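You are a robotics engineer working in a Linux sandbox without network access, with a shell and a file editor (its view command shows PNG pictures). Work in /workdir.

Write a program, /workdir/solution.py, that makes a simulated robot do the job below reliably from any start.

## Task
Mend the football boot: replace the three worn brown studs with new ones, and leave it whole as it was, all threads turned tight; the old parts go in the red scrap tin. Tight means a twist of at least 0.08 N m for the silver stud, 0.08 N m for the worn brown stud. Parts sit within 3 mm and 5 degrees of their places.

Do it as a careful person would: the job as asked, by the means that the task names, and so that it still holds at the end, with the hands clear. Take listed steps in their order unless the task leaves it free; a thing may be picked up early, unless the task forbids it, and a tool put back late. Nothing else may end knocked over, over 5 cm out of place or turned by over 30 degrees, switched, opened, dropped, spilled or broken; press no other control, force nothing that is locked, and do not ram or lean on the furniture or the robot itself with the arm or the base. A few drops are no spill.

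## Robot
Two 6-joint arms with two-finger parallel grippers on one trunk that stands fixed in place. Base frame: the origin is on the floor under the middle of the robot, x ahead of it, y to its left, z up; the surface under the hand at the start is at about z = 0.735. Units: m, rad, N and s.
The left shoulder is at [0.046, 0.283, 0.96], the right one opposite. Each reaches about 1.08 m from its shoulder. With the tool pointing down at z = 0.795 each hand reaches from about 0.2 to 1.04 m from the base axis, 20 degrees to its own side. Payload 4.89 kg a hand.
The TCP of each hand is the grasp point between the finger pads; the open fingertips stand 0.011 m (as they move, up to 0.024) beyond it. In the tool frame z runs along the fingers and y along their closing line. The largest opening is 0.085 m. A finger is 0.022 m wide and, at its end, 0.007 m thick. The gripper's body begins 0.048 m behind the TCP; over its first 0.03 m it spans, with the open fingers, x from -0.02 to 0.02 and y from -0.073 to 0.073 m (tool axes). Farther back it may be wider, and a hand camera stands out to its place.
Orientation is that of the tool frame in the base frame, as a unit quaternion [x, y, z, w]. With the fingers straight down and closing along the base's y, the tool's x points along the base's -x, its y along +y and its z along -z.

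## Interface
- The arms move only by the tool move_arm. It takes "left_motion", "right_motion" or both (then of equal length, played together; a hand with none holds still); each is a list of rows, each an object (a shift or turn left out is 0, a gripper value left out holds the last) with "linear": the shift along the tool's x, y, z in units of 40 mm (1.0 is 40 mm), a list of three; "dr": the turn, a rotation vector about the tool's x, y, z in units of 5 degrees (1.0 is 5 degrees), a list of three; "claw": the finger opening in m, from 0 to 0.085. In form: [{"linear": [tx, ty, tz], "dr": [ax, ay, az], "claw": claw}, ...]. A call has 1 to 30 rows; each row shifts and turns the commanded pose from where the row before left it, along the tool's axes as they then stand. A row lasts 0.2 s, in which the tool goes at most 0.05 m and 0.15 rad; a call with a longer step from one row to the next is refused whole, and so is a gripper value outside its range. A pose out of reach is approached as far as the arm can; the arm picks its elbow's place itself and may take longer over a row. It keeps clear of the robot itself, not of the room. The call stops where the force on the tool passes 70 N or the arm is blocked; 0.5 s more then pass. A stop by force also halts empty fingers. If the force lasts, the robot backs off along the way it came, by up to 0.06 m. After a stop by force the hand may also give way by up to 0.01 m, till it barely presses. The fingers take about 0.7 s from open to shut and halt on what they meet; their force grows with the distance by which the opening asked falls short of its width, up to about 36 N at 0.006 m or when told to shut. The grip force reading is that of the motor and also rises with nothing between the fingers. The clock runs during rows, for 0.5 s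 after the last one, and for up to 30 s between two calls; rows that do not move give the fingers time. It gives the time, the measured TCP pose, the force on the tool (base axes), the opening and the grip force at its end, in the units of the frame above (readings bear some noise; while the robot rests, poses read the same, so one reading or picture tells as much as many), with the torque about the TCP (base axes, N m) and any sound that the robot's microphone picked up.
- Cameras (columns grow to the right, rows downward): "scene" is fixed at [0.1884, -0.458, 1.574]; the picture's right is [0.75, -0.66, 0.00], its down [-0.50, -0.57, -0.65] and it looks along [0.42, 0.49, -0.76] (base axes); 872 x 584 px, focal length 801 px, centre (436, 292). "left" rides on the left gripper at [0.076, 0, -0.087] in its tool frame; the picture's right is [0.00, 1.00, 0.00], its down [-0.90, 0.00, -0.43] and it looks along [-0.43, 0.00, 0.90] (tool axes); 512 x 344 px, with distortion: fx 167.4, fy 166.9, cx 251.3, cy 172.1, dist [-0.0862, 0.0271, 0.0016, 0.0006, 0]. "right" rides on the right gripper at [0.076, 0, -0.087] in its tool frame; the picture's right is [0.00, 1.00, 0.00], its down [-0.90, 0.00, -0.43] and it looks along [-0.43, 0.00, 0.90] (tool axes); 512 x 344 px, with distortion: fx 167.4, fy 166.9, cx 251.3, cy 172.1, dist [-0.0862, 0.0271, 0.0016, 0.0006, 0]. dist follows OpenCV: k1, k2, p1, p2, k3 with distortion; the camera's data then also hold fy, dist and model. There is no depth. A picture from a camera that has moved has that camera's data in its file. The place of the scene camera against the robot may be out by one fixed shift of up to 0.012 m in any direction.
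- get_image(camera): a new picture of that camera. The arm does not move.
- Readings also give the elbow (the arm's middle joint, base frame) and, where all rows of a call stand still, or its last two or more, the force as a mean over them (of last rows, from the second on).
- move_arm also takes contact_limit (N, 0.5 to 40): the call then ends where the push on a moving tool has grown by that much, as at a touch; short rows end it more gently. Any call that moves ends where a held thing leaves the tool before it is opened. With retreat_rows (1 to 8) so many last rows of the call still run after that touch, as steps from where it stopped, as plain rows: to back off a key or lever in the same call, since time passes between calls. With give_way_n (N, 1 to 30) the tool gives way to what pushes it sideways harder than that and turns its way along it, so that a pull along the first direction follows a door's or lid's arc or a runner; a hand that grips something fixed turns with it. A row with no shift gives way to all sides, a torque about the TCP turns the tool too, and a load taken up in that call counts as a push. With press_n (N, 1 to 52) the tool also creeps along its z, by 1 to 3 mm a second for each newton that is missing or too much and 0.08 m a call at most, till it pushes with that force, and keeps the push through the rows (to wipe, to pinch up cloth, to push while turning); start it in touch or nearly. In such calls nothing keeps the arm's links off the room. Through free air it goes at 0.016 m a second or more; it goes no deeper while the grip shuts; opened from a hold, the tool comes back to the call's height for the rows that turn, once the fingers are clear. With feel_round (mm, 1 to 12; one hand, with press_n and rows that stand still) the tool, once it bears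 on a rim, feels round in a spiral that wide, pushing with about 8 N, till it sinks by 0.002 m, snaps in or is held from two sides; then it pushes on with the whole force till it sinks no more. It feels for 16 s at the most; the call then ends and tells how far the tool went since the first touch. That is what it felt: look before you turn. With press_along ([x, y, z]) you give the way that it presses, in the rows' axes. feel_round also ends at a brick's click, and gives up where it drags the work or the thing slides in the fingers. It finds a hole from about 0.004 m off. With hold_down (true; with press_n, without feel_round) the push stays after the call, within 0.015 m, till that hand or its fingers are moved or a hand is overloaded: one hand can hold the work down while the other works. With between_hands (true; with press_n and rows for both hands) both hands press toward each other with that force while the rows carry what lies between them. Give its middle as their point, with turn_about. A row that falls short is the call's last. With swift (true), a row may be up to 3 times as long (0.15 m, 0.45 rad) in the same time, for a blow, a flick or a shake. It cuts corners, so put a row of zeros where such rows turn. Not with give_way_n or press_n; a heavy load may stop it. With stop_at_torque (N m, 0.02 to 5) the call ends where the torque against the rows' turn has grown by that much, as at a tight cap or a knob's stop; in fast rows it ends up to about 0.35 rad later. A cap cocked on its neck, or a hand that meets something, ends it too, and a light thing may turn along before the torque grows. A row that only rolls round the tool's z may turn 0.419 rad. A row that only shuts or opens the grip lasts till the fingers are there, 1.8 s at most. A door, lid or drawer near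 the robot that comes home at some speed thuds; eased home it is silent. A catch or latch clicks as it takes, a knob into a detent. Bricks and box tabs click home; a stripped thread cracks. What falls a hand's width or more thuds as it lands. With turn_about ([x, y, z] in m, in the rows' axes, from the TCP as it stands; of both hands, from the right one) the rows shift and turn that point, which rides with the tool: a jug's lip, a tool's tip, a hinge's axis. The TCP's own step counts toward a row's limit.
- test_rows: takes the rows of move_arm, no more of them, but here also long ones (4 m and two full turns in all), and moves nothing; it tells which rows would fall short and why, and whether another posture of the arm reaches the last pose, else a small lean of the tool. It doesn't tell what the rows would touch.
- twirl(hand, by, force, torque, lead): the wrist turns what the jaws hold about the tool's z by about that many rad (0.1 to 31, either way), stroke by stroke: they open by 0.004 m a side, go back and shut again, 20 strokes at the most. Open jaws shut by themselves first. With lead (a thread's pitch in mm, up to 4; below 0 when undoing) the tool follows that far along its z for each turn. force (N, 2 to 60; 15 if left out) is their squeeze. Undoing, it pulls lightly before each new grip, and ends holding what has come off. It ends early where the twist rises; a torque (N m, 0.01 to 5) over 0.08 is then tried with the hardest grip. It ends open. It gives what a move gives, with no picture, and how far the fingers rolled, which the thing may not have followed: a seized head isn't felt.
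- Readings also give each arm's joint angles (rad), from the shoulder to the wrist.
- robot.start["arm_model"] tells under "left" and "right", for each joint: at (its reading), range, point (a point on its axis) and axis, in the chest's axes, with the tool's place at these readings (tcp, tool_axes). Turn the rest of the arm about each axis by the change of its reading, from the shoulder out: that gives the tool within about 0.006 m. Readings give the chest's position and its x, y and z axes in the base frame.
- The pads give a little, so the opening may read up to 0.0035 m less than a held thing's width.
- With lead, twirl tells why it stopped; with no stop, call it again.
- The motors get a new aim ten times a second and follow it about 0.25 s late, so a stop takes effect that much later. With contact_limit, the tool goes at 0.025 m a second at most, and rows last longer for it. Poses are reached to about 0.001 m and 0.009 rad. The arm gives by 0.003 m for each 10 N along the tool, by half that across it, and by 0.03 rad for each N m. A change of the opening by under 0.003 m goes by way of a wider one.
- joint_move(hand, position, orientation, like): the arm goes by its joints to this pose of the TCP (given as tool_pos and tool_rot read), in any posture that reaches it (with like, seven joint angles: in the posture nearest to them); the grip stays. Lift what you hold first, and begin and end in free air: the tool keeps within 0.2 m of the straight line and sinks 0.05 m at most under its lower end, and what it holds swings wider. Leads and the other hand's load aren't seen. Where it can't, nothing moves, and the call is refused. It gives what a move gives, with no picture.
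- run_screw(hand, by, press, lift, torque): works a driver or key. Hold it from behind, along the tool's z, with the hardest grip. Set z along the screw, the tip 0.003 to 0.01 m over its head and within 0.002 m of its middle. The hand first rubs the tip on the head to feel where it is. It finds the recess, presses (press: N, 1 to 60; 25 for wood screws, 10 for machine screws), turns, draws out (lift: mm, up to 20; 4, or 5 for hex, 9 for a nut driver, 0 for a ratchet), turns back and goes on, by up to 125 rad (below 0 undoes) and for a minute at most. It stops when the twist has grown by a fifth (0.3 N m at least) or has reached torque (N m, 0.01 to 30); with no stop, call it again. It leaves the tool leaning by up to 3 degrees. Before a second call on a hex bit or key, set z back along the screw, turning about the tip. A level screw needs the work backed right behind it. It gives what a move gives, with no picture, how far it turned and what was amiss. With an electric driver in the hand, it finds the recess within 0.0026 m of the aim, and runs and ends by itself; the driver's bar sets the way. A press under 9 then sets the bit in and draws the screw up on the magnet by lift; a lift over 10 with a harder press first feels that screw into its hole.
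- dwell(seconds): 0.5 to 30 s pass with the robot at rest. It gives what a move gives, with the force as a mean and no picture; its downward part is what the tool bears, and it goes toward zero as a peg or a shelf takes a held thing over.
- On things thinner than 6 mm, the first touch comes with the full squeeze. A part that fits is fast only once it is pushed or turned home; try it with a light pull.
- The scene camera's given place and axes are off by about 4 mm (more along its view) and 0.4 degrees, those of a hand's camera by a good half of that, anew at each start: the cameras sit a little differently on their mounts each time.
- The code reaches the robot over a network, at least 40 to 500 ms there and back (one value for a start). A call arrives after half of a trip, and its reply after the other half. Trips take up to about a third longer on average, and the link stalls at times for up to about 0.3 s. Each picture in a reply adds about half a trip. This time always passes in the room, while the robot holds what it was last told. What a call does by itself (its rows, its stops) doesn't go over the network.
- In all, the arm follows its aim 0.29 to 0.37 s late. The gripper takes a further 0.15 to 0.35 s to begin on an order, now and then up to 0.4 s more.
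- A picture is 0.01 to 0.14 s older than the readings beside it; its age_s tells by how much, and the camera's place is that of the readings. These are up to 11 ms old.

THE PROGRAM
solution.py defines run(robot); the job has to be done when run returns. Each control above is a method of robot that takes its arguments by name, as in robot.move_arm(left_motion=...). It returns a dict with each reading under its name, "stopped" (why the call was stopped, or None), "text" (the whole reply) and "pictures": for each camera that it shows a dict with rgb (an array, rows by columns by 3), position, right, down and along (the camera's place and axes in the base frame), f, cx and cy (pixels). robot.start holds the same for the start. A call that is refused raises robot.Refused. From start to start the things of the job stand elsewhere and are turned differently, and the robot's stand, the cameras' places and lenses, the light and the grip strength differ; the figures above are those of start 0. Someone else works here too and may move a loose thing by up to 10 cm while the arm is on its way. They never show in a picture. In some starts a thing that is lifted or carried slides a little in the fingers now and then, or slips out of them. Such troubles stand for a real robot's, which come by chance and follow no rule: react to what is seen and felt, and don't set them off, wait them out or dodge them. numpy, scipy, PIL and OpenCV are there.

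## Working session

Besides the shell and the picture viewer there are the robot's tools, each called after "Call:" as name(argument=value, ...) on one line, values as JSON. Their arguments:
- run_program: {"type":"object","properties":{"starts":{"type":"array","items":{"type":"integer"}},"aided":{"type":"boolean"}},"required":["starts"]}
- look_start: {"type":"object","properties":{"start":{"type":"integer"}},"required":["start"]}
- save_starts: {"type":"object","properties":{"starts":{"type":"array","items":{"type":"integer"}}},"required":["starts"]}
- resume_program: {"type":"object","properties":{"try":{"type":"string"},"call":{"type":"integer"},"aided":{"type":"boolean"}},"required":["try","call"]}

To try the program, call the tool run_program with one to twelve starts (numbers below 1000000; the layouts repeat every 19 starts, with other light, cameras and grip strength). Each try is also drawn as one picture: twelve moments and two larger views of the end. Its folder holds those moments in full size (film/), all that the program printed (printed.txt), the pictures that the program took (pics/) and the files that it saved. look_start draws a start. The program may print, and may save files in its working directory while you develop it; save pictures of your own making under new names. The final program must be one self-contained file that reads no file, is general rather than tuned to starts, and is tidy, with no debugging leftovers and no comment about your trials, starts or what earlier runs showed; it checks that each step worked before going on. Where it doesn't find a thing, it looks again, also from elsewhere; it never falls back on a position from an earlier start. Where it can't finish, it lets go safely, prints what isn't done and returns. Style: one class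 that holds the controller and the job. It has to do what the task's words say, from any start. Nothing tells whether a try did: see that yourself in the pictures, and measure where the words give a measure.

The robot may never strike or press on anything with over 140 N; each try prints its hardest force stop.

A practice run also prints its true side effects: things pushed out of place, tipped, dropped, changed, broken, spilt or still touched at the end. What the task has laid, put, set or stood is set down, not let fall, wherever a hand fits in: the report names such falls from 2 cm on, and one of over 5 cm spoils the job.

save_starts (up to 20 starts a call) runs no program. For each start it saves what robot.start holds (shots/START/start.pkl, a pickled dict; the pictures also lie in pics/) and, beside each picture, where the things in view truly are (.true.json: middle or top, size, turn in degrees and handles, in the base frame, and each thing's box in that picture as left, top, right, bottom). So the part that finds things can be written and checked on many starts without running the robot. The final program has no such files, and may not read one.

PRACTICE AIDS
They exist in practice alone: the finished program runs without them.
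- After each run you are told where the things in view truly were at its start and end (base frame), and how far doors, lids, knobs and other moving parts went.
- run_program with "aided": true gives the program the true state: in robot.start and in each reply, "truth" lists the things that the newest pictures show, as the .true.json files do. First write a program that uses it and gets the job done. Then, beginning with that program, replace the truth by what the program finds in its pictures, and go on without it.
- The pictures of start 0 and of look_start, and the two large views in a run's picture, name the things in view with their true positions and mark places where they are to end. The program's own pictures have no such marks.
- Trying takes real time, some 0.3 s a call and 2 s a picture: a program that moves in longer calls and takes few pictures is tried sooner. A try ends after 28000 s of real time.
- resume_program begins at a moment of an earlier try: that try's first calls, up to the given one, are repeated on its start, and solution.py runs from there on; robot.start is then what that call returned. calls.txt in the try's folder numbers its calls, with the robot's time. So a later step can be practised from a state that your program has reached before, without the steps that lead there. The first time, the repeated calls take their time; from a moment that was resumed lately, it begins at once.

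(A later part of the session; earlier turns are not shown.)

```bash
cd /workdir/dev; cat parts/40_studs.py
```

```text
    # ---- Loose studs

    def faces(self):
        """Where a stud can come to rest: on the table, on the sole, on the holder or in the tin.

        The contrast is how a silver stud differs from the face in red and in blue."""
        both = "silver", "brown"
        faces = [Record(level=self.table, rim=None, contrast=(0.22, 0.22), kinds=both),
                 Record(level=self.boot.at[2], rim=placed(self.boot, SOLE), contrast=(0.25, 0.6), kinds=both)]
        for thing, size, level, contrast in ((self.holder, HOLDER, HOLDER[2], (-0.3, 0.3)),
                                             (self.tin, TIN, TIN_WALL, (-0.7, 0.7))):
            if thing:
                faces.append(Record(level=self.table + level, rim=placed(thing, box(size)[1::2]),
                                    contrast=contrast, kinds=["silver"]))
        return faces

    def unhidden(self, sheet, face, solids):
        """Where a sheet shows a face, or something on it that is as small as a stud."""
        if face.rim is None:
            free, top = (self.colour(sheet, "red") < 0.3).astype(np.uint8), face.level
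        else:
            free, top = np.zeros(sheet.red.shape, np.uint8), face.rim[0, 2]
            self.paint(sheet, free, face.rim, 1)
        free &= sheet.shown
        for solid in solids:
            if solid.at[2] + solid.size[2] > top + 2 * MM:
                upper = np.vstack([SOLE + UP * 0.04, SOLE + UP * SOLE_HEIGHT])
                self.paint(sheet, free, placed(solid, upper if solid.shape == "boot" else box(solid.size)), 0)
        if face.rim is None:
            disc = cv2.getStructuringElement(cv2.MORPH_ELLIPSE, (2 * round(15 * MM / sheet.step) + 1,) * 2)
            free -= cv2.morphologyEx(free * (np.hypot(sheet.red, 0.7 * sheet.blue) > 0.1), cv2.MORPH_OPEN, disc)
        return ndimage.minimum_filter(free, 2 * round(2.5 * MM / sheet.step) + 1) > 0

    @staticmethod
    def off_tint(sheet, face, free):
        """Red and blue against the surface close by, in parts of the face's contrast."""
        size = 2 * round(18 * MM / sheet.step) + 1
        layers = np.dstack([sheet.red, sheet.blue, (sheet.light - 4) / 2])
        layers[~free] = np.median(layers[free], 0) if free.any() else 0
        usual = cv2.medianBlur((128 + 100 * layers).clip(0, 255).round().astype(np.uint8), size) / 100 - 1.28
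        red, blue, light = np.moveaxis(layers - usual, 2, 0)
        if face.rim is not None:
            # Black lines and holes are grey too.
            blue = blue * ramp(light, -0.35, -0.2)
        return red / face.contrast[0], blue / face.contrast[1]

    def spot_studs(self, views, face):
        """Small things on a face that may be studs; the score tells how likely each is."""
        middle, span = (self.boot.at, 0.45) if face.rim is None else (face.rim.mean(0), 0.15)
        middle = np.append(middle[:2], face.level + HEX_TOP)
        solids, sums, weight = self.solids(), dict.fromkeys(face.kinds, 0), 0.3
        for view in views:
            sheet = self.overhead(view, middle, span, 1.5 * MM)
            free = self.unhidden(sheet, face, solids)
            seen = [ndimage.uniform_filter(free.astype(float), size) for size in (9, 27)]
            trust = seen[0] ** 2 * unit(sheet.eye - sheet.points)[..., 2] ** 4
            weight = weight + trust
            red, blue = self.off_tint(sheet, face, free)
            if face.rim is None:
                silver = ramp(np.minimum(red, 2 * blue), 0.1, 0.55)
            else:
                silver = ramp(np.maximum(red * (face.contrast[0] < 0), blue), 0.3, 0.8)
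            evidence = {"silver": silver, "brown": free * self.colour(sheet, "brown")}
            for kind in face.kinds:
                inner, outer = (ndimage.uniform_filter(evidence[kind], size) / (part + 0.05)
                                for size, part in zip((9, 27), seen))
                sums[kind] = sums[kind] + trust * (inner - 1.5 * outer)
        best = np.max(list(sums.values()), 0) / weight
        best *= self.floor_plan.clutter[(0, *self.plan_cells(sheet.points))] > 8 * MM
        best *= ramp(np.linalg.norm((sheet.points - self.boot.at)[..., :2], axis=2), 0.48, 0.32)
        peaks = np.argwhere((best == ndimage.maximum_filter(best, 17)) & (best > 0.12))
        return [Record(at=sheet.points[cell], face=face, score=best[cell],
                       kind=max(sums, key=lambda kind: sums[kind][cell])) for cell in map(tuple, peaks)]

    def draw_stud(self, sheet, pieces, middle, axes, mirror):
        """How a stud would stand out. A silver one does so where it does not mirror the table."""
        image = np.zeros(sheet.red.shape, np.float32)
        ray = unit(middle - sheet.eye)
        for index in (0, 1, 2) if ray @ axes[:, 2] < 0 else (2, 1, 0):
            corners, faces, normals = pieces[index]
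            cells = np.rint(16 * self.cast(sheet, middle + corners @ axes.T)[:, ::-1]).astype(np.int32)
            facing = normals @ (ray @ axes)
            shine = np.interp(ray[2] - 2 * facing * (normals @ axes[2]), (-0.9, -0.2, 0.1), (0.02, 0.15, 1))
            shine = np.minimum(shine, 1 if index else 0.3) if mirror else np.ones(len(faces))
            for face in np.flatnonzero(facing < 0):
                cv2.fillConvexPoly(image, cells[faces[face]], shine[face], shift=4)
        return 1 - np.exp(-3 * cv2.GaussianBlur(image, (0, 0), 1.1 * MM / sheet.step))

    def measure_stud(self, views, stud, span=30 * MM):
        """Finds just where and how a stud rests near the place where it was thought to be."""
        step, solids = 0.6 * MM, self.solids(stud)
        middle = np.append(stud.at[:2], stud.face.level + HEX_MIDDLE)
        pieces = stud_faces(stud.kind)
        scenes = []
        for view in views:
            sheet = self.overhead(view, middle, span + 21 * MM, step)
            free = self.unhidden(sheet, stud.face, solids)
            evidence = ramp(np.hypot(*np.maximum(self.off_tint(sheet, stud.face, free), 0)), 0.09, 1)
            scenes.append((self.overhead(view, middle, 21 * MM, step), free.astype(np.float32),
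                           evidence.astype(np.float32)))
        found = []
        for tilt in RESTING[stud.kind]:
            for yaw in np.arange(0, 60 if np.sin(tilt) < 0.1 else 360, 7.5) * DEG:
                axes = stud_axes(tilt, yaw)
                centre = np.append(middle[:2], stud.face.level + rest_height(stud.kind, tilt))
                gain = expected = 0
                for sheet, free, evidence in scenes:
                    image = self.draw_stud(sheet, pieces, centre, axes, stud.kind == "silver")
                    expected = expected + cv2.matchTemplate(free, image ** 2, cv2.TM_CCORR)
                    gain = gain + 2 * cv2.matchTemplate(evidence, image, cv2.TM_CCORR)
                gain = gain - expected
                cell = np.unravel_index(gain.argmax(), gain.shape)
                near = tuple(slice(first, first + len(image)) for first in cell)
                present = sum((evidence[near] ** 2).sum() for _, _, evidence in scenes)
                found.append(Record(at=centre + np.append(np.array(cell) * step - span, 0), tilt=tilt,
                                    yaw=yaw, gain=gain[cell],
                                    match=gain[cell] / (max(present, expected[cell]) + 20)))
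        # A stud that has sunk on its cone looks much like a level one, so it has to fit clearly better.
        return max(found, key=lambda pose: pose.gain * (0.96 if pose.tilt == ON_CONE else 1))
```

```bash
cd /workdir/dev; cat parts/50_job.py parts/60_work.py
```

```text
    # ---- Getting to know the bench

    def begin(self):
        """Finds the boot, chooses the hand that works on it and measures the height of the sole."""
        views = [self.develop(camera, picture) for camera, picture in self.state["pictures"].items()]
        ahead = np.array([0.65, 0, TABLE + SOLE_HEIGHT])
        self.boot = self.find_boot(views, ahead, 0.6)
        near, far = sorted(self.arms, key=lambda hand: np.linalg.norm(self.arms[hand].base - self.boot.at))
        self.use(far)
        rest = self.arm.base + (0.3, self.arm.offset, 0.33)
        self.move(rest, self.rolled(rest, 0))
        self.use(near)
        for aside in (-0.2, 0.1, -0.05, 0.25):
            over = (self.boot.at if self.boot.match > 0.15 else ahead + (0, aside, 0)) + UP * 0.19
            self.move(over, self.leaned(over, self.rolled(over, 0)), claw=0.0)
            wide = self.snap()
            self.boot = self.find_boot([wide], over, 0.4)
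            if self.boot.match > 0.4 and np.linalg.norm((self.boot.at - over)[:2]) < 0.08:
                break
        else:
            raise RuntimeError("the boot was not found")
        waist = placed(self.boot, WAIST)
        self.move(waist + UP * 0.055, self.leaned(waist + UP * 0.055, self.rolled(waist, 0)))
        if not self.shift(-0.05, step=2 * MM, contact_limit=2):
            raise RuntimeError("the sole was not felt where it was seen")
        self.table = self.pose()[0][2] - FINGERTIP - SOLE_HEIGHT
        self.shift(0.06)
        self.boot = self.find_boot([wide], self.boot.at, 0.2)
        views = [wide]
        for height in (0.085, 0.12, 0.16):
            views += self.circle_boot(height)
            self.calibrate(views)
            self.boot = self.find_boot(views, self.boot.at, 0.2)
            if self.find_sockets(views):
                return self.take_stock(views)
        raise RuntimeError("the worn studs were not found")

    def circle_boot(self, height=0.085):
        """Four views that look down past both ends of the boot on both its sides."""
        poses = []
        for roll in np.array([2.35, 0.8, -0.8, -2.35]) * (1 if self.posture(*self.aim).roll > 0 else -1):
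            over = self.boot.at + UP * height
            facing = self.rolled(over, roll)[:, 0] @ spin(self.boot.yaw)[:, 0]
            over = placed(self.boot, (0.05 if facing > 0 else -0.07, 0, height))
            poses.append((over, self.leaned(over, self.rolled(over, roll))))
        return self.views_from(poses)

    def find_sockets(self, views):
        """Tells the brown studs from the silver ones and, if all are seen, sets the boot's place by them."""
        feet = SOCKETS + UP * (BOSS - SHANK)
        studs = [self.find_brown(views, foot) for foot in placed(self.boot, feet)]
        worn = np.array([stud.match > 0.15 for stud in studs])
        if worn.sum() != WORN:
            return False
        seen, model = np.array([stud.at for stud in studs])[worn], feet[worn]
        spread = (seen - seen.mean(0)) @ (1, 1j, 0), (model - model.mean(0)) @ (1, -1j, 0)
        self.boot.yaw = np.angle(spread[0] @ spread[1])
        self.boot.at = seen.mean(0) - spin(self.boot.yaw) @ model.mean(0)
        self.sockets = [Record(at=foot, has="brown" if old else "silver", undo=old, tight=False, tries=0,
                               turned=THREAD, yaw=stud.yaw if old else self.boot.yaw)
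                        for foot, stud, old in zip(placed(self.boot, feet), studs, worn)]
        return True

    def take_stock(self, views):
        """Finds the tin, the holder, the bare table and all that may be a loose stud."""
        middle = self.boot.at - UP * SOLE_HEIGHT
        holder = self.locate(views, "wood", box(HOLDER), middle, 0.35)
        self.holder = holder if holder.match > 0.25 else None
        self.find_tin(views, middle, 0.42)
        self.loose = []
        self.map_table(views)
        self.loose = [stud for face in self.faces() for stud in self.spot_studs(views, face)]

    def find_tin(self, views, middle, span):
        tin = self.locate(views, "red", box(TIN), middle, span)
        if self.tin:
            tin.yaw = self.tin.yaw + wrap(tin.yaw - self.tin.yaw, np.pi)
        self.tin = tin if tin.match > 0.15 else None

    def survey(self, radius=None):
        """Looks the bench over again; given a radius, also from places all round the boot."""
        views = self.circle_boot()
        for target in self.boot.at + ring(radius, -SOLE_HEIGHT, 8) if radius else ():
            views += self.views_from(self.viewpoints(target, 1, heights=[0.17], pitches=[0, 20]))
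        self.take_stock(views)

    # ---- Taking and setting down

    def choose_grasp(self, stud, tilt):
        """A pose in which to take a stud by its hexagon such that it can be set down at tilt."""
        if np.sin(stud.tilt) < 0.1:
            yaws = np.arange(0, 360, 7.5) * DEG
        else:
            yaws = np.array([0, np.pi])
        yaw, pitch, aside = combos(yaws, np.arange(-50, 66, 5) * DEG, np.array([0, -2, 2, -4, 4]) * MM).T
        facing = np.where(np.cos(yaw) > 0, 0, np.pi)
        after = pitch + (stud.tilt - tilt) * np.cos(facing)
        depth = np.full(len(yaw), 4 * MM)
        for lean, height in ((pitch, rest_height(stud.kind, stud.tilt) - 0.3 * MM),
                             (after, rest_height(stud.kind, tilt) + 0.3 * MM)):
            spare = height - PAD * np.abs(np.sin(lean)) - aside * np.sin(lean)
            depth = np.minimum(depth, spare / np.maximum(np.cos(lean), 0.1))
        axes = tool_axes(stud.yaw + yaw, pitch)
        inside = np.column_stack([aside, 0 * aside, FINGERTIP - depth])
        positions = stud.at - np.einsum("nij,nj->ni", axes, inside)
        cost = self.roll_cost(positions, axes) + 0.2 * np.abs(aside) + 2 * (4 * MM - depth)
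        cost += 2 * MM * (pitch != 0) + 2 * MM * np.abs(pitch)
        if np.sin(stud.tilt) < 0.1:
            cost += 4 * MM * np.abs(wrap(yaw - 30 * DEG, 60 * DEG))
        good = np.flatnonzero((depth > 2 * MM) & (after > -51 * DEG) & (after < 66 * DEG))
        index, room = self.roomiest([(positions[good], axes[good])], cost[good] - cost[good].min(), stud)
        if room < 0:
            return None
        best = good[index]
        return Record(at=positions[best], axes=axes[best], pitch=after[best], facing=facing[best], tilt=tilt)

    def pick(self, stud):
        """Looks at a loose stud and takes it."""
        self.missed.append(stud.at)
        seen = self.measure_stud(self.look_at(np.append(stud.at[:2], stud.face.level + HEX_MIDDLE), 3, stud), stud)
        if seen.match < 0.4:
            if stud.score > LIKELY:
                raise RuntimeError(f"a {stud.kind} stud is not where it was seen")
            self.missed += [stud.at] * TRIES
            return
        stud.at, stud.tilt, stud.yaw = seen.at, seen.tilt, seen.yaw
        better = stud.tilt if stud.kind == "brown" else LEVEL if stud.tilt > LEVEL else UPRIGHT
        grasp = self.choose_grasp(stud, better) or self.choose_grasp(stud, stud.tilt)
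        if not grasp:
            raise RuntimeError(f"there is no room to take a {stud.kind} stud")
        left = self.approach(grasp.at, grasp.axes, OPEN, stud)
        if left is not None and left > 2.5 * MM:
            raise RuntimeError("the fingers met something on their way to a stud")
        self.trim(grasp.at, contact_limit=2.5)
        position, axes = self.pose()
        if not 0.9 * FLATS < self.grip(0.0) < 1.22 * FLATS:
            raise RuntimeError("the fingers did not close on a stud's hexagon")
        self.missed.pop()
        self.loose = [other for other in self.loose if other is not stud]
        self.searches[stud.kind] = 0
        self.held = Record(kind=stud.kind, at=(stud.at - position) @ axes * (1, 0, 1), tilt=grasp.tilt,
                           pitch=grasp.pitch, facing=grasp.facing, ready=stud.tilt == grasp.pitch == 0)
        self.shift(0.025, step=8 * MM)

    def set_down(self, spots, costs, ground, pitches):
        """Lowers the held stud on the best of some spots till it touches. Returns the height left."""
        which, yaw, pitch = combos(range(len(spots)), np.arange(0, 360, 15) * DEG, pitches).T
        which = which.astype(int)
        axes = tool_axes(yaw, pitch)
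        middles = spots[which] * (1, 1, 0) + UP * (ground + rest_height(self.held.kind, self.held.tilt))
        positions = middles - axes @ self.held.at
        cost = self.roll_cost(positions, axes) + costs[which] + 8 * MM * np.abs(pitch)
        stages = [(positions, axes)]
        if self.held.kind == "silver" and self.held.tilt == LEVEL:
            # It must lie such that there is room for the grasp that stands it up.
            for skew in (-15 * DEG, 15 * DEG):
                again = tool_axes(yaw + self.held.facing + skew, LEVEL - 115 * DEG)
                stages.append((middles - again[..., 2] * (FINGERTIP - 2 * MM), again))
        index, room = self.roomiest(stages, cost - cost.min(), ample=12 * MM)
        if room < 2 * MM:
            raise RuntimeError("there is no room to set a stud down")
        left = self.approach(positions[index] - UP * 12 * MM, axes[index])
        if left is None:
            raise RuntimeError("the stud found no ground where it was to be set down")
        return left - 12 * MM

    def release(self):
        self.held = None
        self.grip(OPEN)
        self.shift(0.025, step=5 * MM)

    def put_aside(self):
        """Sets the held stud on a free part of the table, from where it is easily taken again."""
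        ticks = np.arange(-0.3, 0.31, 0.025)
        spots = (self.boot.at * (1, 1, 0) + UP * (self.table + 5 * MM)) + combos(ticks, ticks, [0])
        space = np.minimum(self.clearance(spots, self.solids()), self.floor_plan.bare[self.plan_cells(spots)])
        handy = np.abs(np.linalg.norm((spots - self.arm.base)[:, :2], axis=1) - 0.55)
        cost = 0.2 * np.maximum(0.08 - space, 0) + 0.01 * (handy + np.linalg.norm(spots - self.aim[0], axis=1))
        best = np.argsort(cost)[:40]
        self.set_down(spots[best], cost[best], self.table, [self.held.pitch])
        position, axes = self.pose()
        self.loose.append(Record(at=position + axes @ self.held.at, face=self.faces()[0], kind=self.held.kind,
                                 score=1.0))
        self.release()

    def look_at_tin(self):
        views = self.look_at(self.tin.at + UP * TIN[2], 2, heights=[0.14], pitches=[0])
        self.find_tin(views, self.tin.at, 0.22)
        if not self.tin:
            raise RuntimeError("the tin is not where it was")

    def discard(self):
        """Sets the held stud down in the tin."""
        self.look_at_tin()
        local = combos(np.arange(-14, 15, 7), np.arange(-30, 31, 6), [0]) * MM
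        others = np.reshape(self.scrap, (-1, 1, 3))
        crowd = ramp(np.linalg.norm(local - others, axis=2), 28 * MM, 12 * MM).sum(0)
        left = self.set_down(placed(self.tin, local), 10 * MM * crowd, self.table + TIN_WALL,
                             np.array([0, -20, 20]) * DEG)
        if left > 18 * MM:
            raise RuntimeError("the stud met the rim of the tin")
        place = self.pads()
        self.release()
        self.look_at_tin()
        place = within(self.tin, place) * (1, 1, 0)
        if (np.abs(place) > TIN / 2).any():
            raise RuntimeError("a stud was set down beside the tin")
        self.scrap.append(place)

    # ---- Threads

    def take_hold(self, socket, roll):
        """Closes the fingers on two flats of a mounted stud, with the wrist near the given roll."""
        position = socket.at + UP * (GRIP_HEIGHT + PITCH * (THREAD - socket.turned))
        axes = self.rolled(position, roll)
        skew = wrap(socket.yaw - np.arctan2(axes[1, 0], axes[0, 0]), 60 * DEG)
        axes = spin(skew) @ axes
        if np.linalg.norm(self.aim[0] - position) < 6 * MM:
            self.roll(self.posture(position, axes).roll - self.posture(*self.aim).roll, claw=OPEN)
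            self.move(self.aim[0], axes)
        elif self.approach(position, axes, OPEN, socket) is not None:
            raise RuntimeError("the fingers met something on their way to a mounted stud")
        self.trim(position)
        gap = self.grip(0.0)
        if gap < 0.25 * FLATS and socket.has == "silver":
            socket.has, socket.undo, socket.turned = None, False, 0.0
        if not 0.9 * FLATS < gap < 1.22 * FLATS:
            raise RuntimeError("the fingers did not close on a mounted stud")
        self.centre(socket)

    def centre(self, socket):
        """Shut fingers tell where a socket's axis is, along their closing line."""
        axes = self.pose()[1]
        line = axes[:, 1] * (1, 1, 0)
        socket.at = socket.at + line * ((self.pads() - socket.at) @ line)
        socket.yaw = np.arctan2(axes[1, 0], axes[0, 0])

    def turn(self, socket, angle, **options):
        """Turns the gripped stud, following its thread. Returns why it stopped early."""
        before = self.posture(*self.pose()).roll
        stopped = self.roll(angle, -PITCH * angle, **options)
        socket.turned = np.clip(socket.turned + self.posture(*self.pose()).roll - before, 0, THREAD)
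        self.centre(socket)
        return stopped

    def threaded(self):
        """Tries the gripped stud with a light pull; if it comes away, the hand stays up."""
        before = self.pose()[0][2]
        self.shift(5 * MM, step=2 * MM)
        if self.feel("mean force") > -2 and self.pose()[0][2] > before + 2 * MM:
            return False
        self.shift(-5 * MM)
        return True

    def unscrew(self, socket):
        """Undoes a stud stroke by stroke and lifts it out."""
        for _ in range(12):
            self.take_hold(socket, STROKE / 2 - 0.15)
            self.turn(socket, -STROKE / 2 - 0.15 - self.posture(*self.aim).roll)
            if socket.turned < 2 * STROKE and not self.threaded():
                break
            self.grip(OPEN)
        else:
            raise RuntimeError("a stud does not come out")
        self.held = Record(kind=socket.has, at=UP * (GRIP_HEIGHT - HEX_MIDDLE), tilt=UPRIGHT, pitch=0.0,
                           ready=False)
        socket.has, socket.undo, socket.turned = None, False, 0.0
        self.shift(0.025)

    def start_thread(self, socket):
        """Feels the held stud into a socket and turns it till the thread has taken."""
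        self.held.ready = False
        touch = socket.at + UP * (SHANK + HEX_MIDDLE)
        axes = self.rolled(touch + UP * FINGERTIP, -STROKE / 2)
        position = touch - axes @ self.held.at
        left = self.approach(position + UP * 8 * MM, axes)
        if left is None:
            self.trim(position + UP * 8 * MM)
            left = self.lower(position - UP * 5 * MM, 13 * MM)
        if left is None:
            raise RuntimeError("the stud did not meet its socket")
        socket.has, socket.undo, socket.tight = "silver", True, False
        self.follow([self.aim] * 3, press_n=6, feel_round=4)
        position, axes = self.aim = self.pose()
        turns = spin(-np.linspace(0, 150 * DEG, 21)[1:])
        self.follow([(socket.at + turn @ (position - socket.at), turn @ axes) for turn in turns], press_n=4)
        self.aim = self.pose()
        socket.undo = False
        if not self.threaded():
            socket.has = None
            raise RuntimeError("the thread did not take")
        self.held, socket.turned = None, 150 * DEG
        self.centre(socket)
        self.grip(OPEN)

    def tighten(self, socket):
        """Runs a stud down till the wrist feels that it is tight; one that binds early is to be undone."""
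        for _ in range(14):
            self.take_hold(socket, -STROKE / 2 + 0.15 if socket.turned < THREAD else 0.0)
            angle = STROKE / 2 + 0.15 - self.posture(*self.aim).roll
            step = 0.3 if socket.turned + angle < THREAD - 100 * DEG else 0.08
            if self.turn(socket, angle, step=step, stop_at_torque=0.15):
                for _ in range(6):
                    if self.feel("moment", 3) > TIGHT:
                        socket.tight = socket.turned > THREAD - STROKE
                        socket.undo = not socket.tight
                        return self.release()
                    self.turn(socket, 1.5 * DEG)
            self.grip(OPEN)
        raise RuntimeError("a stud does not get tight")
```

```bash
cd /workdir/dev; cat parts/70_mend.py parts/90_run.py; echo ------; cat dbg.py; echo -----; cat x3.py; echo ----; cat off.py; echo ----; cat t22.py; echo ---; cat t15.py; cat mk.sh sub.py; ls; ls /workdir
```

```text
    # ---- The job

    def search(self, what):
        """Looks for something from a new ring of places. Returns False when all have been tried."""
        if self.searches[what] == len(SEARCH_RINGS):
            return False
        self.survey(SEARCH_RINGS[self.searches[what]])
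        self.searches[what] += 1
        return True

    def fetch(self, kind, needed=True):
        """Takes the likeliest loose stud of a kind, or searches for one. Returns False if there is none."""
        def misses(stud):
            return sum(np.linalg.norm((place - stud.at)[:2]) < FLATS for place in self.missed)

        least = 0 if needed and self.searches[kind] else LIKELY
        studs = [stud for stud in self.loose if stud.kind == kind and stud.score > least and misses(stud) < TRIES]
        if not studs:
            return needed and self.search(kind)
        self.pick(max(studs, key=lambda stud: stud.score - 0.05 * misses(stud)))
        return True

    def holding(self, kind):
        return [socket for socket in self.sockets if socket.has == kind]

    def next_step(self):
        """Does the next thing that is to be done. Returns False when there is none."""
        sockets = sorted((socket for socket in self.sockets if socket.tries < 3 * TRIES), key=lambda s: s.tries)
        undo = [socket for socket in sockets if socket.undo]
        slack = [socket for socket in sockets if socket.has == "silver" and not socket.tight]
        empty = [socket for socket in sockets if not socket.has]
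        astray = WORN - len(self.holding("brown")) - len(self.scrap)
        if self.unsure:
            self.back_off()
            self.survey()
            self.unsure = False
        elif not self.tin and self.search("tin"):
            pass
        elif self.held and self.held.kind == "brown" and self.tin:
            self.discard()
        elif self.held and self.held.ready and empty:
            self.work(self.start_thread, empty[0])
        elif self.held:
            self.put_aside()
        elif undo:
            self.work(self.unscrew, undo[0])
        elif slack:
            self.work(self.tighten, slack[0])
        elif self.tin and self.fetch("brown", astray > 0) or empty and self.fetch("silver"):
            pass
        elif not self.checked:
            self.survey()
            self.checked = True
        else:
            return False
        return True

    @staticmethod
    def work(step, socket):
        socket.tries += 1
        step(socket)

    def back_off(self):
        """Lets go of anything that is not carried and rises clear of it."""
        if not self.held:
            self.grip(OPEN)
        self.shift(0.03, step=8 * MM, contact_limit=10)

    def withdraw(self):
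        """Leaves the hand empty and well above the bench."""
        self.back_off()
        if self.held:
            try:
                self.put_aside()
            except RuntimeError:
                self.shift(self.table - self.pads()[2], step=4 * MM, contact_limit=2.5)
                self.release()
        over = np.append(self.aim[0][:2], max(self.aim[0][2], self.table + 0.25))
        self.move(over, self.leaned(over, self.aim[1]))

    def mend(self):
        try:
            self.begin()
            for _ in range(90):
                try:
                    if not self.next_step():
                        break
                except RuntimeError as trouble:
                    print(f"Looking again, since {trouble}.")
                    self.unsure = True
        except RuntimeError as trouble:
            print(f"Giving up, since {trouble}.")
        try:
            self.withdraw()
        except RuntimeError as trouble:
            print(f"The hand could not be withdrawn, since {trouble}.")
        self.report()

    def report(self):
        tight = sum(socket.tight for socket in self.holding("silver"))
        if tight < len(SOCKETS):
            print(f"Not done: only {tight} of the {len(SOCKETS)} sockets are known to hold a tight silver stud.")
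        if len(self.scrap) < WORN:
            print(f"Not done: only {len(self.scrap)} of the {WORN} worn studs were set down in the tin.")


def run(robot):
    Cobbler(robot).mend()
------


import pickle, time, sys
np.set_printoptions(precision=4, suppress=True, linewidth=200)
class Dev(Cobbler):
    n=0; truth=None; tag=''; calls=0
    def stack(self,skip=1):
        f=sys._getframe(skip+1); names=[]
        while f and len(names)<4:
            if f.f_code.co_name in ('run','mend'): break
            if f.f_code.co_name not in('move','shift','<module>','next_step','follow') and (not names or names[-1]!=f.f_code.co_name): names.append(f.f_code.co_name)
            f=f.f_back
        return '<'.join(names)
    def follow(self,poses,claw=None,**o):
        try:
            return super().follow(poses,claw,**o)
        finally:
            s=self.state; h=self.hand; p,R=self.pose(); t=''
            if s.get('truth'):
                self.truth=s['truth']
                c=[x for x in s['truth'] if 'stud' in x['name'] and 'holder' not in x['name'] and np.linalg.norm(np.array(x['centre'])-self.pads())<0.02]
                t=' '.join('T%s%s y%d t%d f%s'%(x['name'][0],x['centre'],x['yaw'],x['tilt'],x['foot_top_z'][0]) for x in c)
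            self.log('%.0f'%s['time'],self.stack(),len(poses),p,'e',((p-poses[-1][0])*1000).round(1),'lean %.1f'%np.degrees(np.arccos(min(1,-R[2,2]))),'q %.2f'%s[h+'_joint angles'][6],'gap',s[h+'_finger_gap'],'F',s[h+'_wrist_force'],'Mz',s[h+'_moment'][2],list(o.values()) or '',(s['stopped'] or '').replace('stopped in ','').replace(' (right hand)','')[:50],t)
    def feel(self,name,count=1):
        v=super().feel(name,count); self.log('   feel',name,round(v,3)); return v
    def log(self,*a):
        with open('log.txt','a') as f: print(*a,file=f)
    def snap(self,camera=None):
        v=super().snap(camera); s=self.state; self.n+=1
        if s.get('truth'): self.truth=s['truth']
        pickle.dump({'pic':dict(s['pictures'][v.camera]),'r':{k:x for k,x in s.items() if k not in('pictures','text')},'mount':self.mount,'table':self.table,'tag':self.stack(),
                     'world':pickle.dumps({k:getattr(self,k) for k in('boot','tin','holder','sockets','loose','table_tint','held','scrap')})},open('p%03d.pkl'%self.n,'wb'))
        v.n=self.n; self.log('   PIC',self.n)
        return v
    def measure_stud(self,views,stud,*a,**k):
        F=super().measure_stud(views,stud,*a,**k); f=F[0] if isinstance(F,list) else F
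        T=[x for x in self.truth or [] if 'stud' in x['name'] and np.linalg.norm(np.array(x['centre'])-f.at)<0.04]
        self.log('   MEASURE',stud.kind,[v.n for v in views],f.at,'t%d y%d m%.2f'%(round(f.tilt/DEG),f.yaw/DEG,f.match),[(x['centre'],x['yaw'],x['tilt']) for x in T])
        return F
    def choose_grasp(self,stud,tilt):
        g=super().choose_grasp(stud,tilt)
        self.log('   GRASP to t%d'%round(tilt/DEG),g and 'after %d room %.1f'%(round(g.pitch/DEG),1000*self.room([(g.at,g.axes)],OPEN,stud)[0]))
        return g
    def take_stock(self,views):
        super().take_stock(views)
        self.log('   STOCK tin',self.tin and (self.tin.at,round(self.tin.yaw/DEG),round(self.tin.match,2)),[(s.kind[0],s.at[:2].round(3).tolist(),round(float(s.score),2)) for s in self.loose])
    def tighten(self,socket):
        self.total=socket.turned
        try: return super().tighten(socket)
        finally: self.log('   TIGHT after',round(self.total/DEG),socket.tight)
    def turn(self,socket,angle,**o):
        a=self.posture(*self.pose()).roll; r=super().turn(socket,angle,**o); self.total=getattr(self,'total',0)+self.posture(*self.pose()).roll-a; return r
def run(robot):
    pickle.dump(dict(robot.start),open('start.pkl','wb'))
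    b=Dev(robot); b.mend()
-----
class Drop(Dev):
    def true_of(s,at,kind,r=0.03):
        T=[x for x in s.truth if x['name'].endswith('stud') and kind in x['name'] and np.linalg.norm((np.array(x['centre'])-at)[:2])<r]
        return min(T,key=lambda x:np.linalg.norm((np.array(x['centre'])-at)[:2])) if T else None
    def measure_stud(s,views,stud,*a,**k):
        F=super().measure_stud(views,stud,*a,**k); t=s.true_of(stud.at,stud.kind)
        with open('data.txt','a') as f: print(repr(([v.n for v in views],stud.kind,t)),file=f)
        if t:
            G=[f for f in F if abs(f.tilt/DEG-t['tilt'])<8]
            if G: G[0].match=max(G[0].match,0.6); return G
        return F
def run(robot):
    pickle.dump(dict(robot.start),open('start.pkl','wb'))
    b=Drop(robot); b.begin(); rng=np.random.default_rng(int(b.table*1e7+b.boot.at[0]*1e6))
    b.loose=b.loose[:3]
    def drop():
        kind=b.held.kind
        for _ in range(200):
            p=b.boot.at*(1,1,0)+(rng.uniform(-0.19,-0.1),rng.uniform(-0.1,0.25),b.table+0.01)
            if b.clearance(p[None],b.solids())[0]>0.04: break
        p[2]=b.table+rng.choice([0.08,0.18,0.18]); A=b.rolled(p,rng.uniform(-2,2))@rot((0,rng.uniform(-0.3,0.3),0))
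        b.travel(p,A); at=b.pads(); b.held=None; b.grip(0.03); b.feel('moment',2)
        o=at*(1,1,0)+UP*1.03; b.travel(o,b.rolled(o,0),0.0); b.snap()
        T=[x for x in b.truth if x['name'].endswith('stud') and kind in x['name'] and x['centre'][2]<0.8 and all(np.linalg.norm((np.array(x['centre'])-s.at)[:2])>0.008 for s in b.loose)]
        print('drop',kind,round(at[2]-b.table,2),[(((np.array(t['centre'])-at)[:2]*1000).round().tolist(),t['centre'][2],t['tilt']) for t in T])
        if T: b.loose.insert(0,Record(at=np.array(T[0]['centre']),ground=b.table,kind=kind))
        return bool(T)
    def cycle(n):
        for _ in range(n):
            try:
                if b.held and (b.held.ready or b.held.kind=='brown'): drop()
                elif b.held:
                    t=b.held.tilt; b.put_aside(); b.snap(); x=b.true_of(b.loose[0].at,'silver',0.05); print('  put',round(t/DEG),'->',x and x['tilt'])
                    if x: b.loose[0].at=np.array(x['centre'])
                else: b.pick(b.loose[0])
            except RuntimeError as e:
                print(' ',str(e)[:70])
                if not b.held: b.grip(OPEN); b.loose.append(b.loose.pop(0))
                b.shift(0.03)
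    cycle(18)
    while b.held: cycle(1)
    b.unscrew([s for s in b.sockets if s.has=='brown'][0]); cycle(6)
----
import sys,glob,pickle,time,types
sys.path.insert(0,'/workdir/dev')
import numpy as np, cv2
np.set_printoptions(precision=2,suppress=True,linewidth=200)
def load(f): return pickle.load(open(f,'rb'))
def source():
    return ''.join(open(f).read() for f in sorted(glob.glob('/workdir/dev/parts/*.py')))
G={}; exec(compile(source(),'sol','exec'),G); globals().update({k:v for k,v in G.items() if not k.startswith('__')})
def make(start):
    return Cobbler(types.SimpleNamespace(start=start))
def view(b,f,cam='right'):
    d=load(f); b.state.update(d['r']); return b.develop(cam,d['pic'])

def world(b,D):
    b.mount=D['mount']; b.table=D['table']
    for k,v in pickle.loads(D['world']).items(): setattr(b,k,v)
    for s in b.loose:
        if not hasattr(s,'face'): s.face=Record(level=b.table,rim=None,contrast=(0.22,0.22))
def scene(run,ns):
    d=glob.glob('/workdir/runs/'+run)[0]
    b=make(load(d+'/start.pkl')); b.use('right'); V=[]
    for n in ns:
        f=d+'/p%03d.pkl'%n; D=load(f); world(b,D); v=view(b,f); v.rgb=D['pic']['rgb']; V.append(v)
    return b,V
def crop(b,v,at,half=22,size=200,gain=None):
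    c=b.project(v,np.array(at)); s=size/(2*half)
    M=np.array([[s,0,size/2-s*c[0]],[0,s,size/2-s*c[1]]])
    im=cv2.warpAffine(v.rgb,M,(size,size),flags=cv2.INTER_CUBIC)[...,::-1].astype(float)
    return (255*(im/max(np.percentile(im,99.5),1))**0.7).clip(0,255).astype(np.uint8)

import json
def plain_view(b,f,gap=0.0):
    """View from a plain run's pics/NNN_right.png"""
    j=json.load(open(f[:-4]+'.json')); j['rgb']=cv2.imread(f)[...,::-1].copy()
    C=np.column_stack([j[k] for k in('right','down','along')])
    T=np.column_stack([[0,1,0],unit(np.array([-0.903,0,-0.429])),unit(np.array([-0.429,0,0.903]))])
    A=Rotation.from_matrix(C@T.T); p=np.array(j['position'])-A.as_matrix()@CAMERA
    b.state.update({'right_tool_pos':p,'right_tool_rot':A.as_quat(),'right_finger_gap':gap})
    v=b.develop('right',j); v.rgb=j['rgb']; return v
def survey_sets():
    for d in sorted(glob.glob('/workdir/runs/01[4678]_start*')):
        try:
            b,V=scene(d.split('/')[-1],range(1,6)); world(b,load(d+'/p006.pkl'))
        except Exception as e: continue
        yield d.split('/')[-1],b,V
def start100():
    b=make(load('/workdir/runs/018_start81/start.pkl')); b.use('right')
    V=[plain_view(b,'/workdir/runs/019_start100/pics/%03d_right.png'%n) for n in (4,11,13,16,18)]
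    b.boot=b.find_boot(V[:1],np.array([0.68,-0.1]),0.3); b.calibrate(V); b.boot=b.find_boot(V,b.boot.at,0.2)
    return '019_start100',b,V
----
from off import *
def stock(run,ns,wn):
    b,V=scene(run,ns); world(b,load('../runs/%s/p%03d.pkl'%(run,wn))); b.take_stock(V)
    print(run,ns[0],[(s.kind[0],(s.at*1000).round().astype(int).tolist(),round(float(s.score),2)) for s in b.loose]); return b,V
stock('020_start99',[35,36,37,38],38); stock('020_start99',range(39,51),50)
stock('020_start111',[35,36,37,38],38); stock('020_start111',range(53,65),64)
b,V=scene('020_start111',[39,40,41]); st=Record(at=np.array([0.59,-0.066,0.77]),kind='silver',face=b.faces()[2]); print(b.measure_stud(V,st))
# mounted silver studs as stand-ins for loose ones on the sole
for run in ('020_start100','020_start95','020_start96','020_start102'):
    b,V=scene(run,range(1,6)); world(b,load('../runs/%s/p006.pkl'%run)); b.take_stock(V); keep=b.sockets
    print(run,[(s.kind[0],round(float(s.score),2)) for s in b.loose if s.face.rim is not None],end=' ')
    b.sockets=[]; b.loose=[]; print([(s.kind[0],round(float(s.score),2)) for s in b.spot_studs(V,b.faces()[1])])
---
from off import *
for name,b,V in survey_sets():
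    b.take_stock(V); st=load('/workdir/runs/'+name+'/start.pkl')
    T=[np.array(t['centre']) for n in range(1,6) for t in load('/workdir/runs/%s/p%03d.pkl'%(name,n))['r'].get('truth',[]) if t['name']=='silver stud' and t['centre'][2]<0.8]
    print(name[4:],' '.join('%s%s%.2f%s'%(s.kind[0],'*' if ok else '',s.score,'' if ok else str(((s.at-b.boot.at)[:2]*100).round().astype(int).tolist()).replace(' ','')) for s in b.loose for ok in [any(np.linalg.norm((t-s.at)[:2])<0.02 for t in T)]))
b,V=scene('018_start86',[6,7,8]); cv2.imwrite('m.png',np.hstack([crop(b,v,(0.516,0.098,0.746),60,400) for v in V]))
#!/bin/bash
cd /workdir/dev; cat parts/*.py "$@" > ../solution.py; python3 -m py_compile ../solution.py
def sub(f,a,b,n=1):
    s=open('/workdir/dev/parts/'+f).read(); assert s.count(a)>=1,(f,a); open('/workdir/dev/parts/'+f,'w').write(s.replace(a,b) if n==0 else s.replace(a,b,n))
cam.py
carve.npy
col.py
core0.py
dbg.py
e1.py
e2.py
e3.py
e4.py
e5.py
e6.py
e7.py
e8.py
lay.py
lib.py
m.png
m2.png
mk.sh
mont.py
mounts.pkl
o14.txt
o15.txt
off.py
parts
parts_v1
parts_v2
sheet.py
sheet0.png
sheet1.png
sheet2.png
sheet3.png
sheet4.png
solemean.npy
sub.py
t1.py
t10.py
t11.py
t12.py
t13.py
t14.py
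t15.py
t16.py
t17.py
t18.py
t19.py
t2.py
t20.py
t21.py
t22.py
t3.py
t4.py
t5.py
t6.py
t7.py
t8.py
t9.py
x1.py
x2.py
x3.py
zoom.png
zoom.py
zoom2.png
__pycache__
dev
pics
runs
shots
solution.py
start0
```

```bash
cd /workdir; ls runs | tail -15; cat runs/020_start108/printed.txt | cut -c1-200 | head -30; grep -E "MEASURE|GRASP|STOCK" runs/020_start108/log.txt | cut -c1-260 | head -40; ls runs/020_start108 | head -8
```

```text
018_start86
018_start89
019_start100
020_start100
020_start102
020_start107
020_start108
020_start110
020_start111
020_start112
020_start119
020_start127
020_start95
020_start96
020_start99
Looking again, since there is no room to take a silver stud.
Looking again, since there is no room to take a silver stud.
Looking again, since there is no room to take a silver stud.
Looking again, since there is no room to take a silver stud.
Looking again, since there is no room to take a silver stud.
Looking again, since there is no room to take a silver stud.
Looking again, since there is no room to take a silver stud.
Not done: only 5 of the 6 sockets are known to hold a tight silver stud.
   STOCK tin (array([ 0.6187, -0.1225,  0.7351]), 132, np.float64(0.66)) [('s', [0.671, 0.098], 0.38), ('s', [0.84, -0.139], 0.33), ('s', [0.639, 0.225], 0.21), ('s', [0.866, 0.371], 0.13)]
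   MEASURE silver [18, 19, 20] [0.6683 0.0933 0.7431] t90 y59 m0.84 [([0.67, 0.094, 0.743], 156.0, 90)]
   GRASP to t0 None
   GRASP to t90 None
   STOCK tin (array([ 0.6187, -0.1224,  0.7351]), 132, np.float64(0.55)) [('s', [0.84, -0.139], 0.35), ('s', [0.671, 0.096], 0.35), ('s', [0.639, 0.225], 0.2)]
   MEASURE silver [25, 26, 27] [ 0.8384 -0.1389  0.7443] t0 y14 m0.85 [([0.839, -0.14, 0.746], -7.0, 0)]
   GRASP to t0 after 0 room 9.5
   MEASURE silver [28, 29, 30] [0.6695 0.0924 0.7431] t90 y67 m0.71 [([0.67, 0.094, 0.743], 156.0, 90)]
   GRASP to t0 None
   GRASP to t90 None
   STOCK tin (array([ 0.6187, -0.1224,  0.7351]), 132, np.float64(0.55)) [('s', [0.671, 0.098], 0.39), ('s', [0.639, 0.225], 0.2)]
   MEASURE silver [35, 36, 37] [0.6689 0.0921 0.7431] t90 y67 m0.74 [([0.67, 0.094, 0.743], 156.0, 90)]
   GRASP to t0 None
   GRASP to t90 None
   STOCK tin (array([ 0.6187, -0.1223,  0.7351]), 132, np.float64(0.55)) [('s', [0.671, 0.096], 0.39), ('s', [0.641, 0.225], 0.21)]
   MEASURE silver [42, 43, 44] [0.6689 0.0924 0.7431] t90 y67 m0.75 [([0.67, 0.094, 0.743], 156.0, 90)]
   GRASP to t0 None
   GRASP to t90 None
   STOCK tin (array([ 0.6186, -0.1225,  0.7351]), 132, np.float64(0.55)) [('s', [0.671, 0.096], 0.36), ('s', [0.639, 0.225], 0.21)]
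   STOCK tin (array([ 0.619 , -0.123 ,  0.7351]), 132, np.float64(0.49)) [('s', [0.671, 0.096], 0.43), ('s', [0.639, 0.225], 0.19), ('s', [0.926, -0.109], 0.18), ('s', [0.927, -0.186], 0.12)]
   MEASURE silver [61, 62, 63] [0.6398 0.2196 0.7443] t0 y37 m0.83 [([0.64, 0.219, 0.746], -112.0, 0)]
   GRASP to t0 after 0 room 24.0
   STOCK tin (array([ 0.6186, -0.124 ,  0.7351]), 132, np.float64(0.6)) [('s', [0.671, 0.096], 0.45), ('b', [0.957, 0.294], 0.24), ('s', [0.867, 0.371], 0.18), ('s', [0.971, 0.248], 0.15)]
   MEASURE silver [76, 77, 78] [0.8684 0.3801 0.7437] t41 y352 m0.90 []
   GRASP to t0 None
   GRASP to t41 None
   STOCK tin (array([ 0.6186, -0.1224,  0.7351]), 132, np.float64(0.55)) [('s', [0.671, 0.098], 0.37)]
   STOCK tin (array([ 0.6193, -0.123 ,  0.7351]), 133, np.float64(0.4)) [('s', [0.671, 0.096], 0.42), ('s', [0.974, 0.255], 0.29), ('s', [0.348, -0.208], 0.17), ('b', [0.954, 0.299], 0.15)]
   MEASURE silver [95, 96, 97] [0.9791 0.2514 0.7431] t90 y202 m0.80 []
   GRASP to t0 None
   GRASP to t90 None
   STOCK tin (array([ 0.6185, -0.1235,  0.7351]), 134, np.float64(0.56)) [('s', [0.671, 0.096], 0.37)]
   STOCK tin (array([ 0.6183, -0.1245,  0.7351]), 134, np.float64(0.62)) [('s', [0.671, 0.096], 0.43), ('b', [0.957, 0.291], 0.24), ('s', [0.971, 0.252], 0.23), ('b', [0.788, 0.396], 0.15), ('s', [0.866, 0.372], 0.13), ('s', [0.924, -0.117], 0.12), ('s', [0.35
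   MEASURE silver [114, 115, 116] [0.9791 0.2514 0.7431] t90 y202 m0.82 []
   GRASP to t0 None
   GRASP to t90 None
   STOCK tin (array([ 0.6186, -0.1224,  0.7351]), 132, np.float64(0.55)) [('s', [0.671, 0.096], 0.36)]
   STOCK tin (array([ 0.6185, -0.1227,  0.7351]), 132, np.float64(0.55)) [('s', [0.671, 0.096], 0.39)]
calls.txt
film
film.png
log.txt
p001.pkl
p002.pkl
p003.pkl
p004.pkl
```

```bash
cd /workdir; cat dev/t14.py; cat dev/lay.py; cat runs/020_start99/printed.txt | cut -c1-200 | head; cat runs/020_start111/printed.txt | cut -c1-200 | head -20
```

```text
from off import *
import ast,re
def cases():
    for d in sorted(glob.glob('/workdir/runs/018_start*')):
        for l in open(d+'/data.txt'):
            ns,kind,t=ast.literal_eval(l)
            if t and ns: yield d.split('/')[-1],ns,kind,t['centre'],t['tilt']
    for d in sorted(glob.glob('/workdir/runs/02[0-9]_start*')):
        for l in open(d+'/log.txt'):
            m=re.match(r'\s+MEASURE (\w+) (\[[^]]*\]) \[([^]]*)\] t\S+ y\S+ m\S+ (\[.*\])',l)
            if m and ast.literal_eval(m[4]):
                at=np.array(m[3].split(),float); t=min(ast.literal_eval(m[4]),key=lambda t:np.linalg.norm(t[0]-at))
                yield d.split('/')[-1],ast.literal_eval(m[2]),m[1],t[0],t[2]
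if __name__=='__main__':
    src=source().replace("return max(found, key=lambda pose: pose.gain * (0.96 if pose.tilt == ON_CONE else 1))","return sorted(found,key=lambda p:-p.gain)")
    H={}; exec(src,H); Cobbler.measure_stud=H['Cobbler'].measure_stud
    R=[]; seen={}
    for run,ns,kind,c,tilt in cases():
        key=(run,round(c[0],2),round(c[1],2),tilt); seen[key]=seen.get(key,0)+1
        if seen[key]>3: continue
        b,V=scene(run,ns); st=min(b.loose,key=lambda s:np.linalg.norm(s.at-c))
        F=b.measure_stud(V,st); best={}
        for f in F: best.setdefault(round(f.tilt/DEG),f)
        k=min(best,key=lambda k:abs(k-tilt)); f=best[k]; cc=f.at+stud_axes(f.tilt,f.yaw)[:,2]*(LENGTH[kind]/2-HEX_MIDDLE)
        R.append((kind,k,run[4:],ns[0],f.match,np.linalg.norm((cc-c)[:2])*1000,{j:x.gain/f.gain for j,x in best.items()}))
    for kind,k in sorted({r[:2] for r in R}):
        S=[r for r in R if r[:2]==(kind,k)]
        print(kind,k,len(S),'match %.2f..%.2f'%(min(r[4] for r in S),max(r[4] for r in S)),'err %.1f/%.1f'%(np.mean([r[5] for r in S]),max(r[5] for r in S)),' '.join('%d:%s'%(j,np.sort([r[6][j] for r in S])[::-1][:3]) for j in S[0][6] if j!=k and kind=='silver' and max(r[6][j] for r in S)>0.85))
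    for r in R:
        top=max(r[6],key=lambda j:r[6][j]*(0.96 if j==108 else 1))
        if r[0]=='silver' and (top!=r[1] or r[4]<0.5): print(r[:5],top)
import json,glob,numpy as np
for s in range(19):
    T={}
    for c in ('scene','left','right'):
        j=json.load(open(f'shots/{s}/pics/000_{c}.true.json'))
        L=j if isinstance(j,list) else j.get('things',j)
        for t in L:
            T[(t['name'],tuple(t.get('centre',t.get('top',[0]))))]=t
    br=np.array([k[1] for k in T if k[0]=='worn brown stud'])
    c=np.array([br[:,0].min()+0.022,br[:,1].min()+0.08])
    print(s,'boot',c.round(3),end=' | ')
    for k,t in T.items():
        if k[0]=='silver stud' and k[1][2]<0.8: print('S(%d,%d t%d)'%(*((np.array(k[1][:2])-c)*1000).round(),t['tilt']),end=' ')
    for k,t in T.items():
        if 'tin' in k[0] or 'holder' in k[0]: print(k[0][-6:]+'(%d,%d y%d)'%(*((np.array(k[1][:2])-c)*1000).round(),t['yaw']),end=' ')
    print()
    if s==0: print(sorted(set(k[0] for k in T)))
Looking again, since the hand did not get where it was sent: stopped in row 10 (right hand): the force on the tool changed by as much as was asked; the commanded pose now lies on the row's line, as fa
Looking again, since the stud met the rim of the tin.
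Looking again, since the stud met the rim of the tin.
Looking again, since the stud met the rim of the tin.
Looking again, since the stud slipped out of the fingers.
Looking again, since there is no room to take a brown stud.
Looking again, since the stud slipped out of the fingers.
Not done: only 2 of the 3 worn studs were set down in the tin.
Looking again, since the fingers met something on their way to a stud.
Looking again, since the fingers met something on their way to a stud.
Looking again, since the stud slipped out of the fingers.
Looking again, since the fingers met something on their way to a stud.
Looking again, since the fingers met something on their way to a stud.
Looking again, since the hand did not get where it was sent: stopped in row 9 (right hand): the force on the tool changed by as much as was asked; the commanded pose now lies on the row's line, as far
Looking again, since the hand did not get where it was sent: stopped in row 9 (right hand): the force on the tool changed by as much as was asked; the commanded pose now lies on the row's line, as far
Looking again, since the hand did not get where it was sent: stopped in row 9 (right hand): the force on the tool changed by as much as was asked; the commanded pose now lies on the row's line, as far
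Not done: only 4 of the 6 sockets are known to hold a tight silver stud.
```

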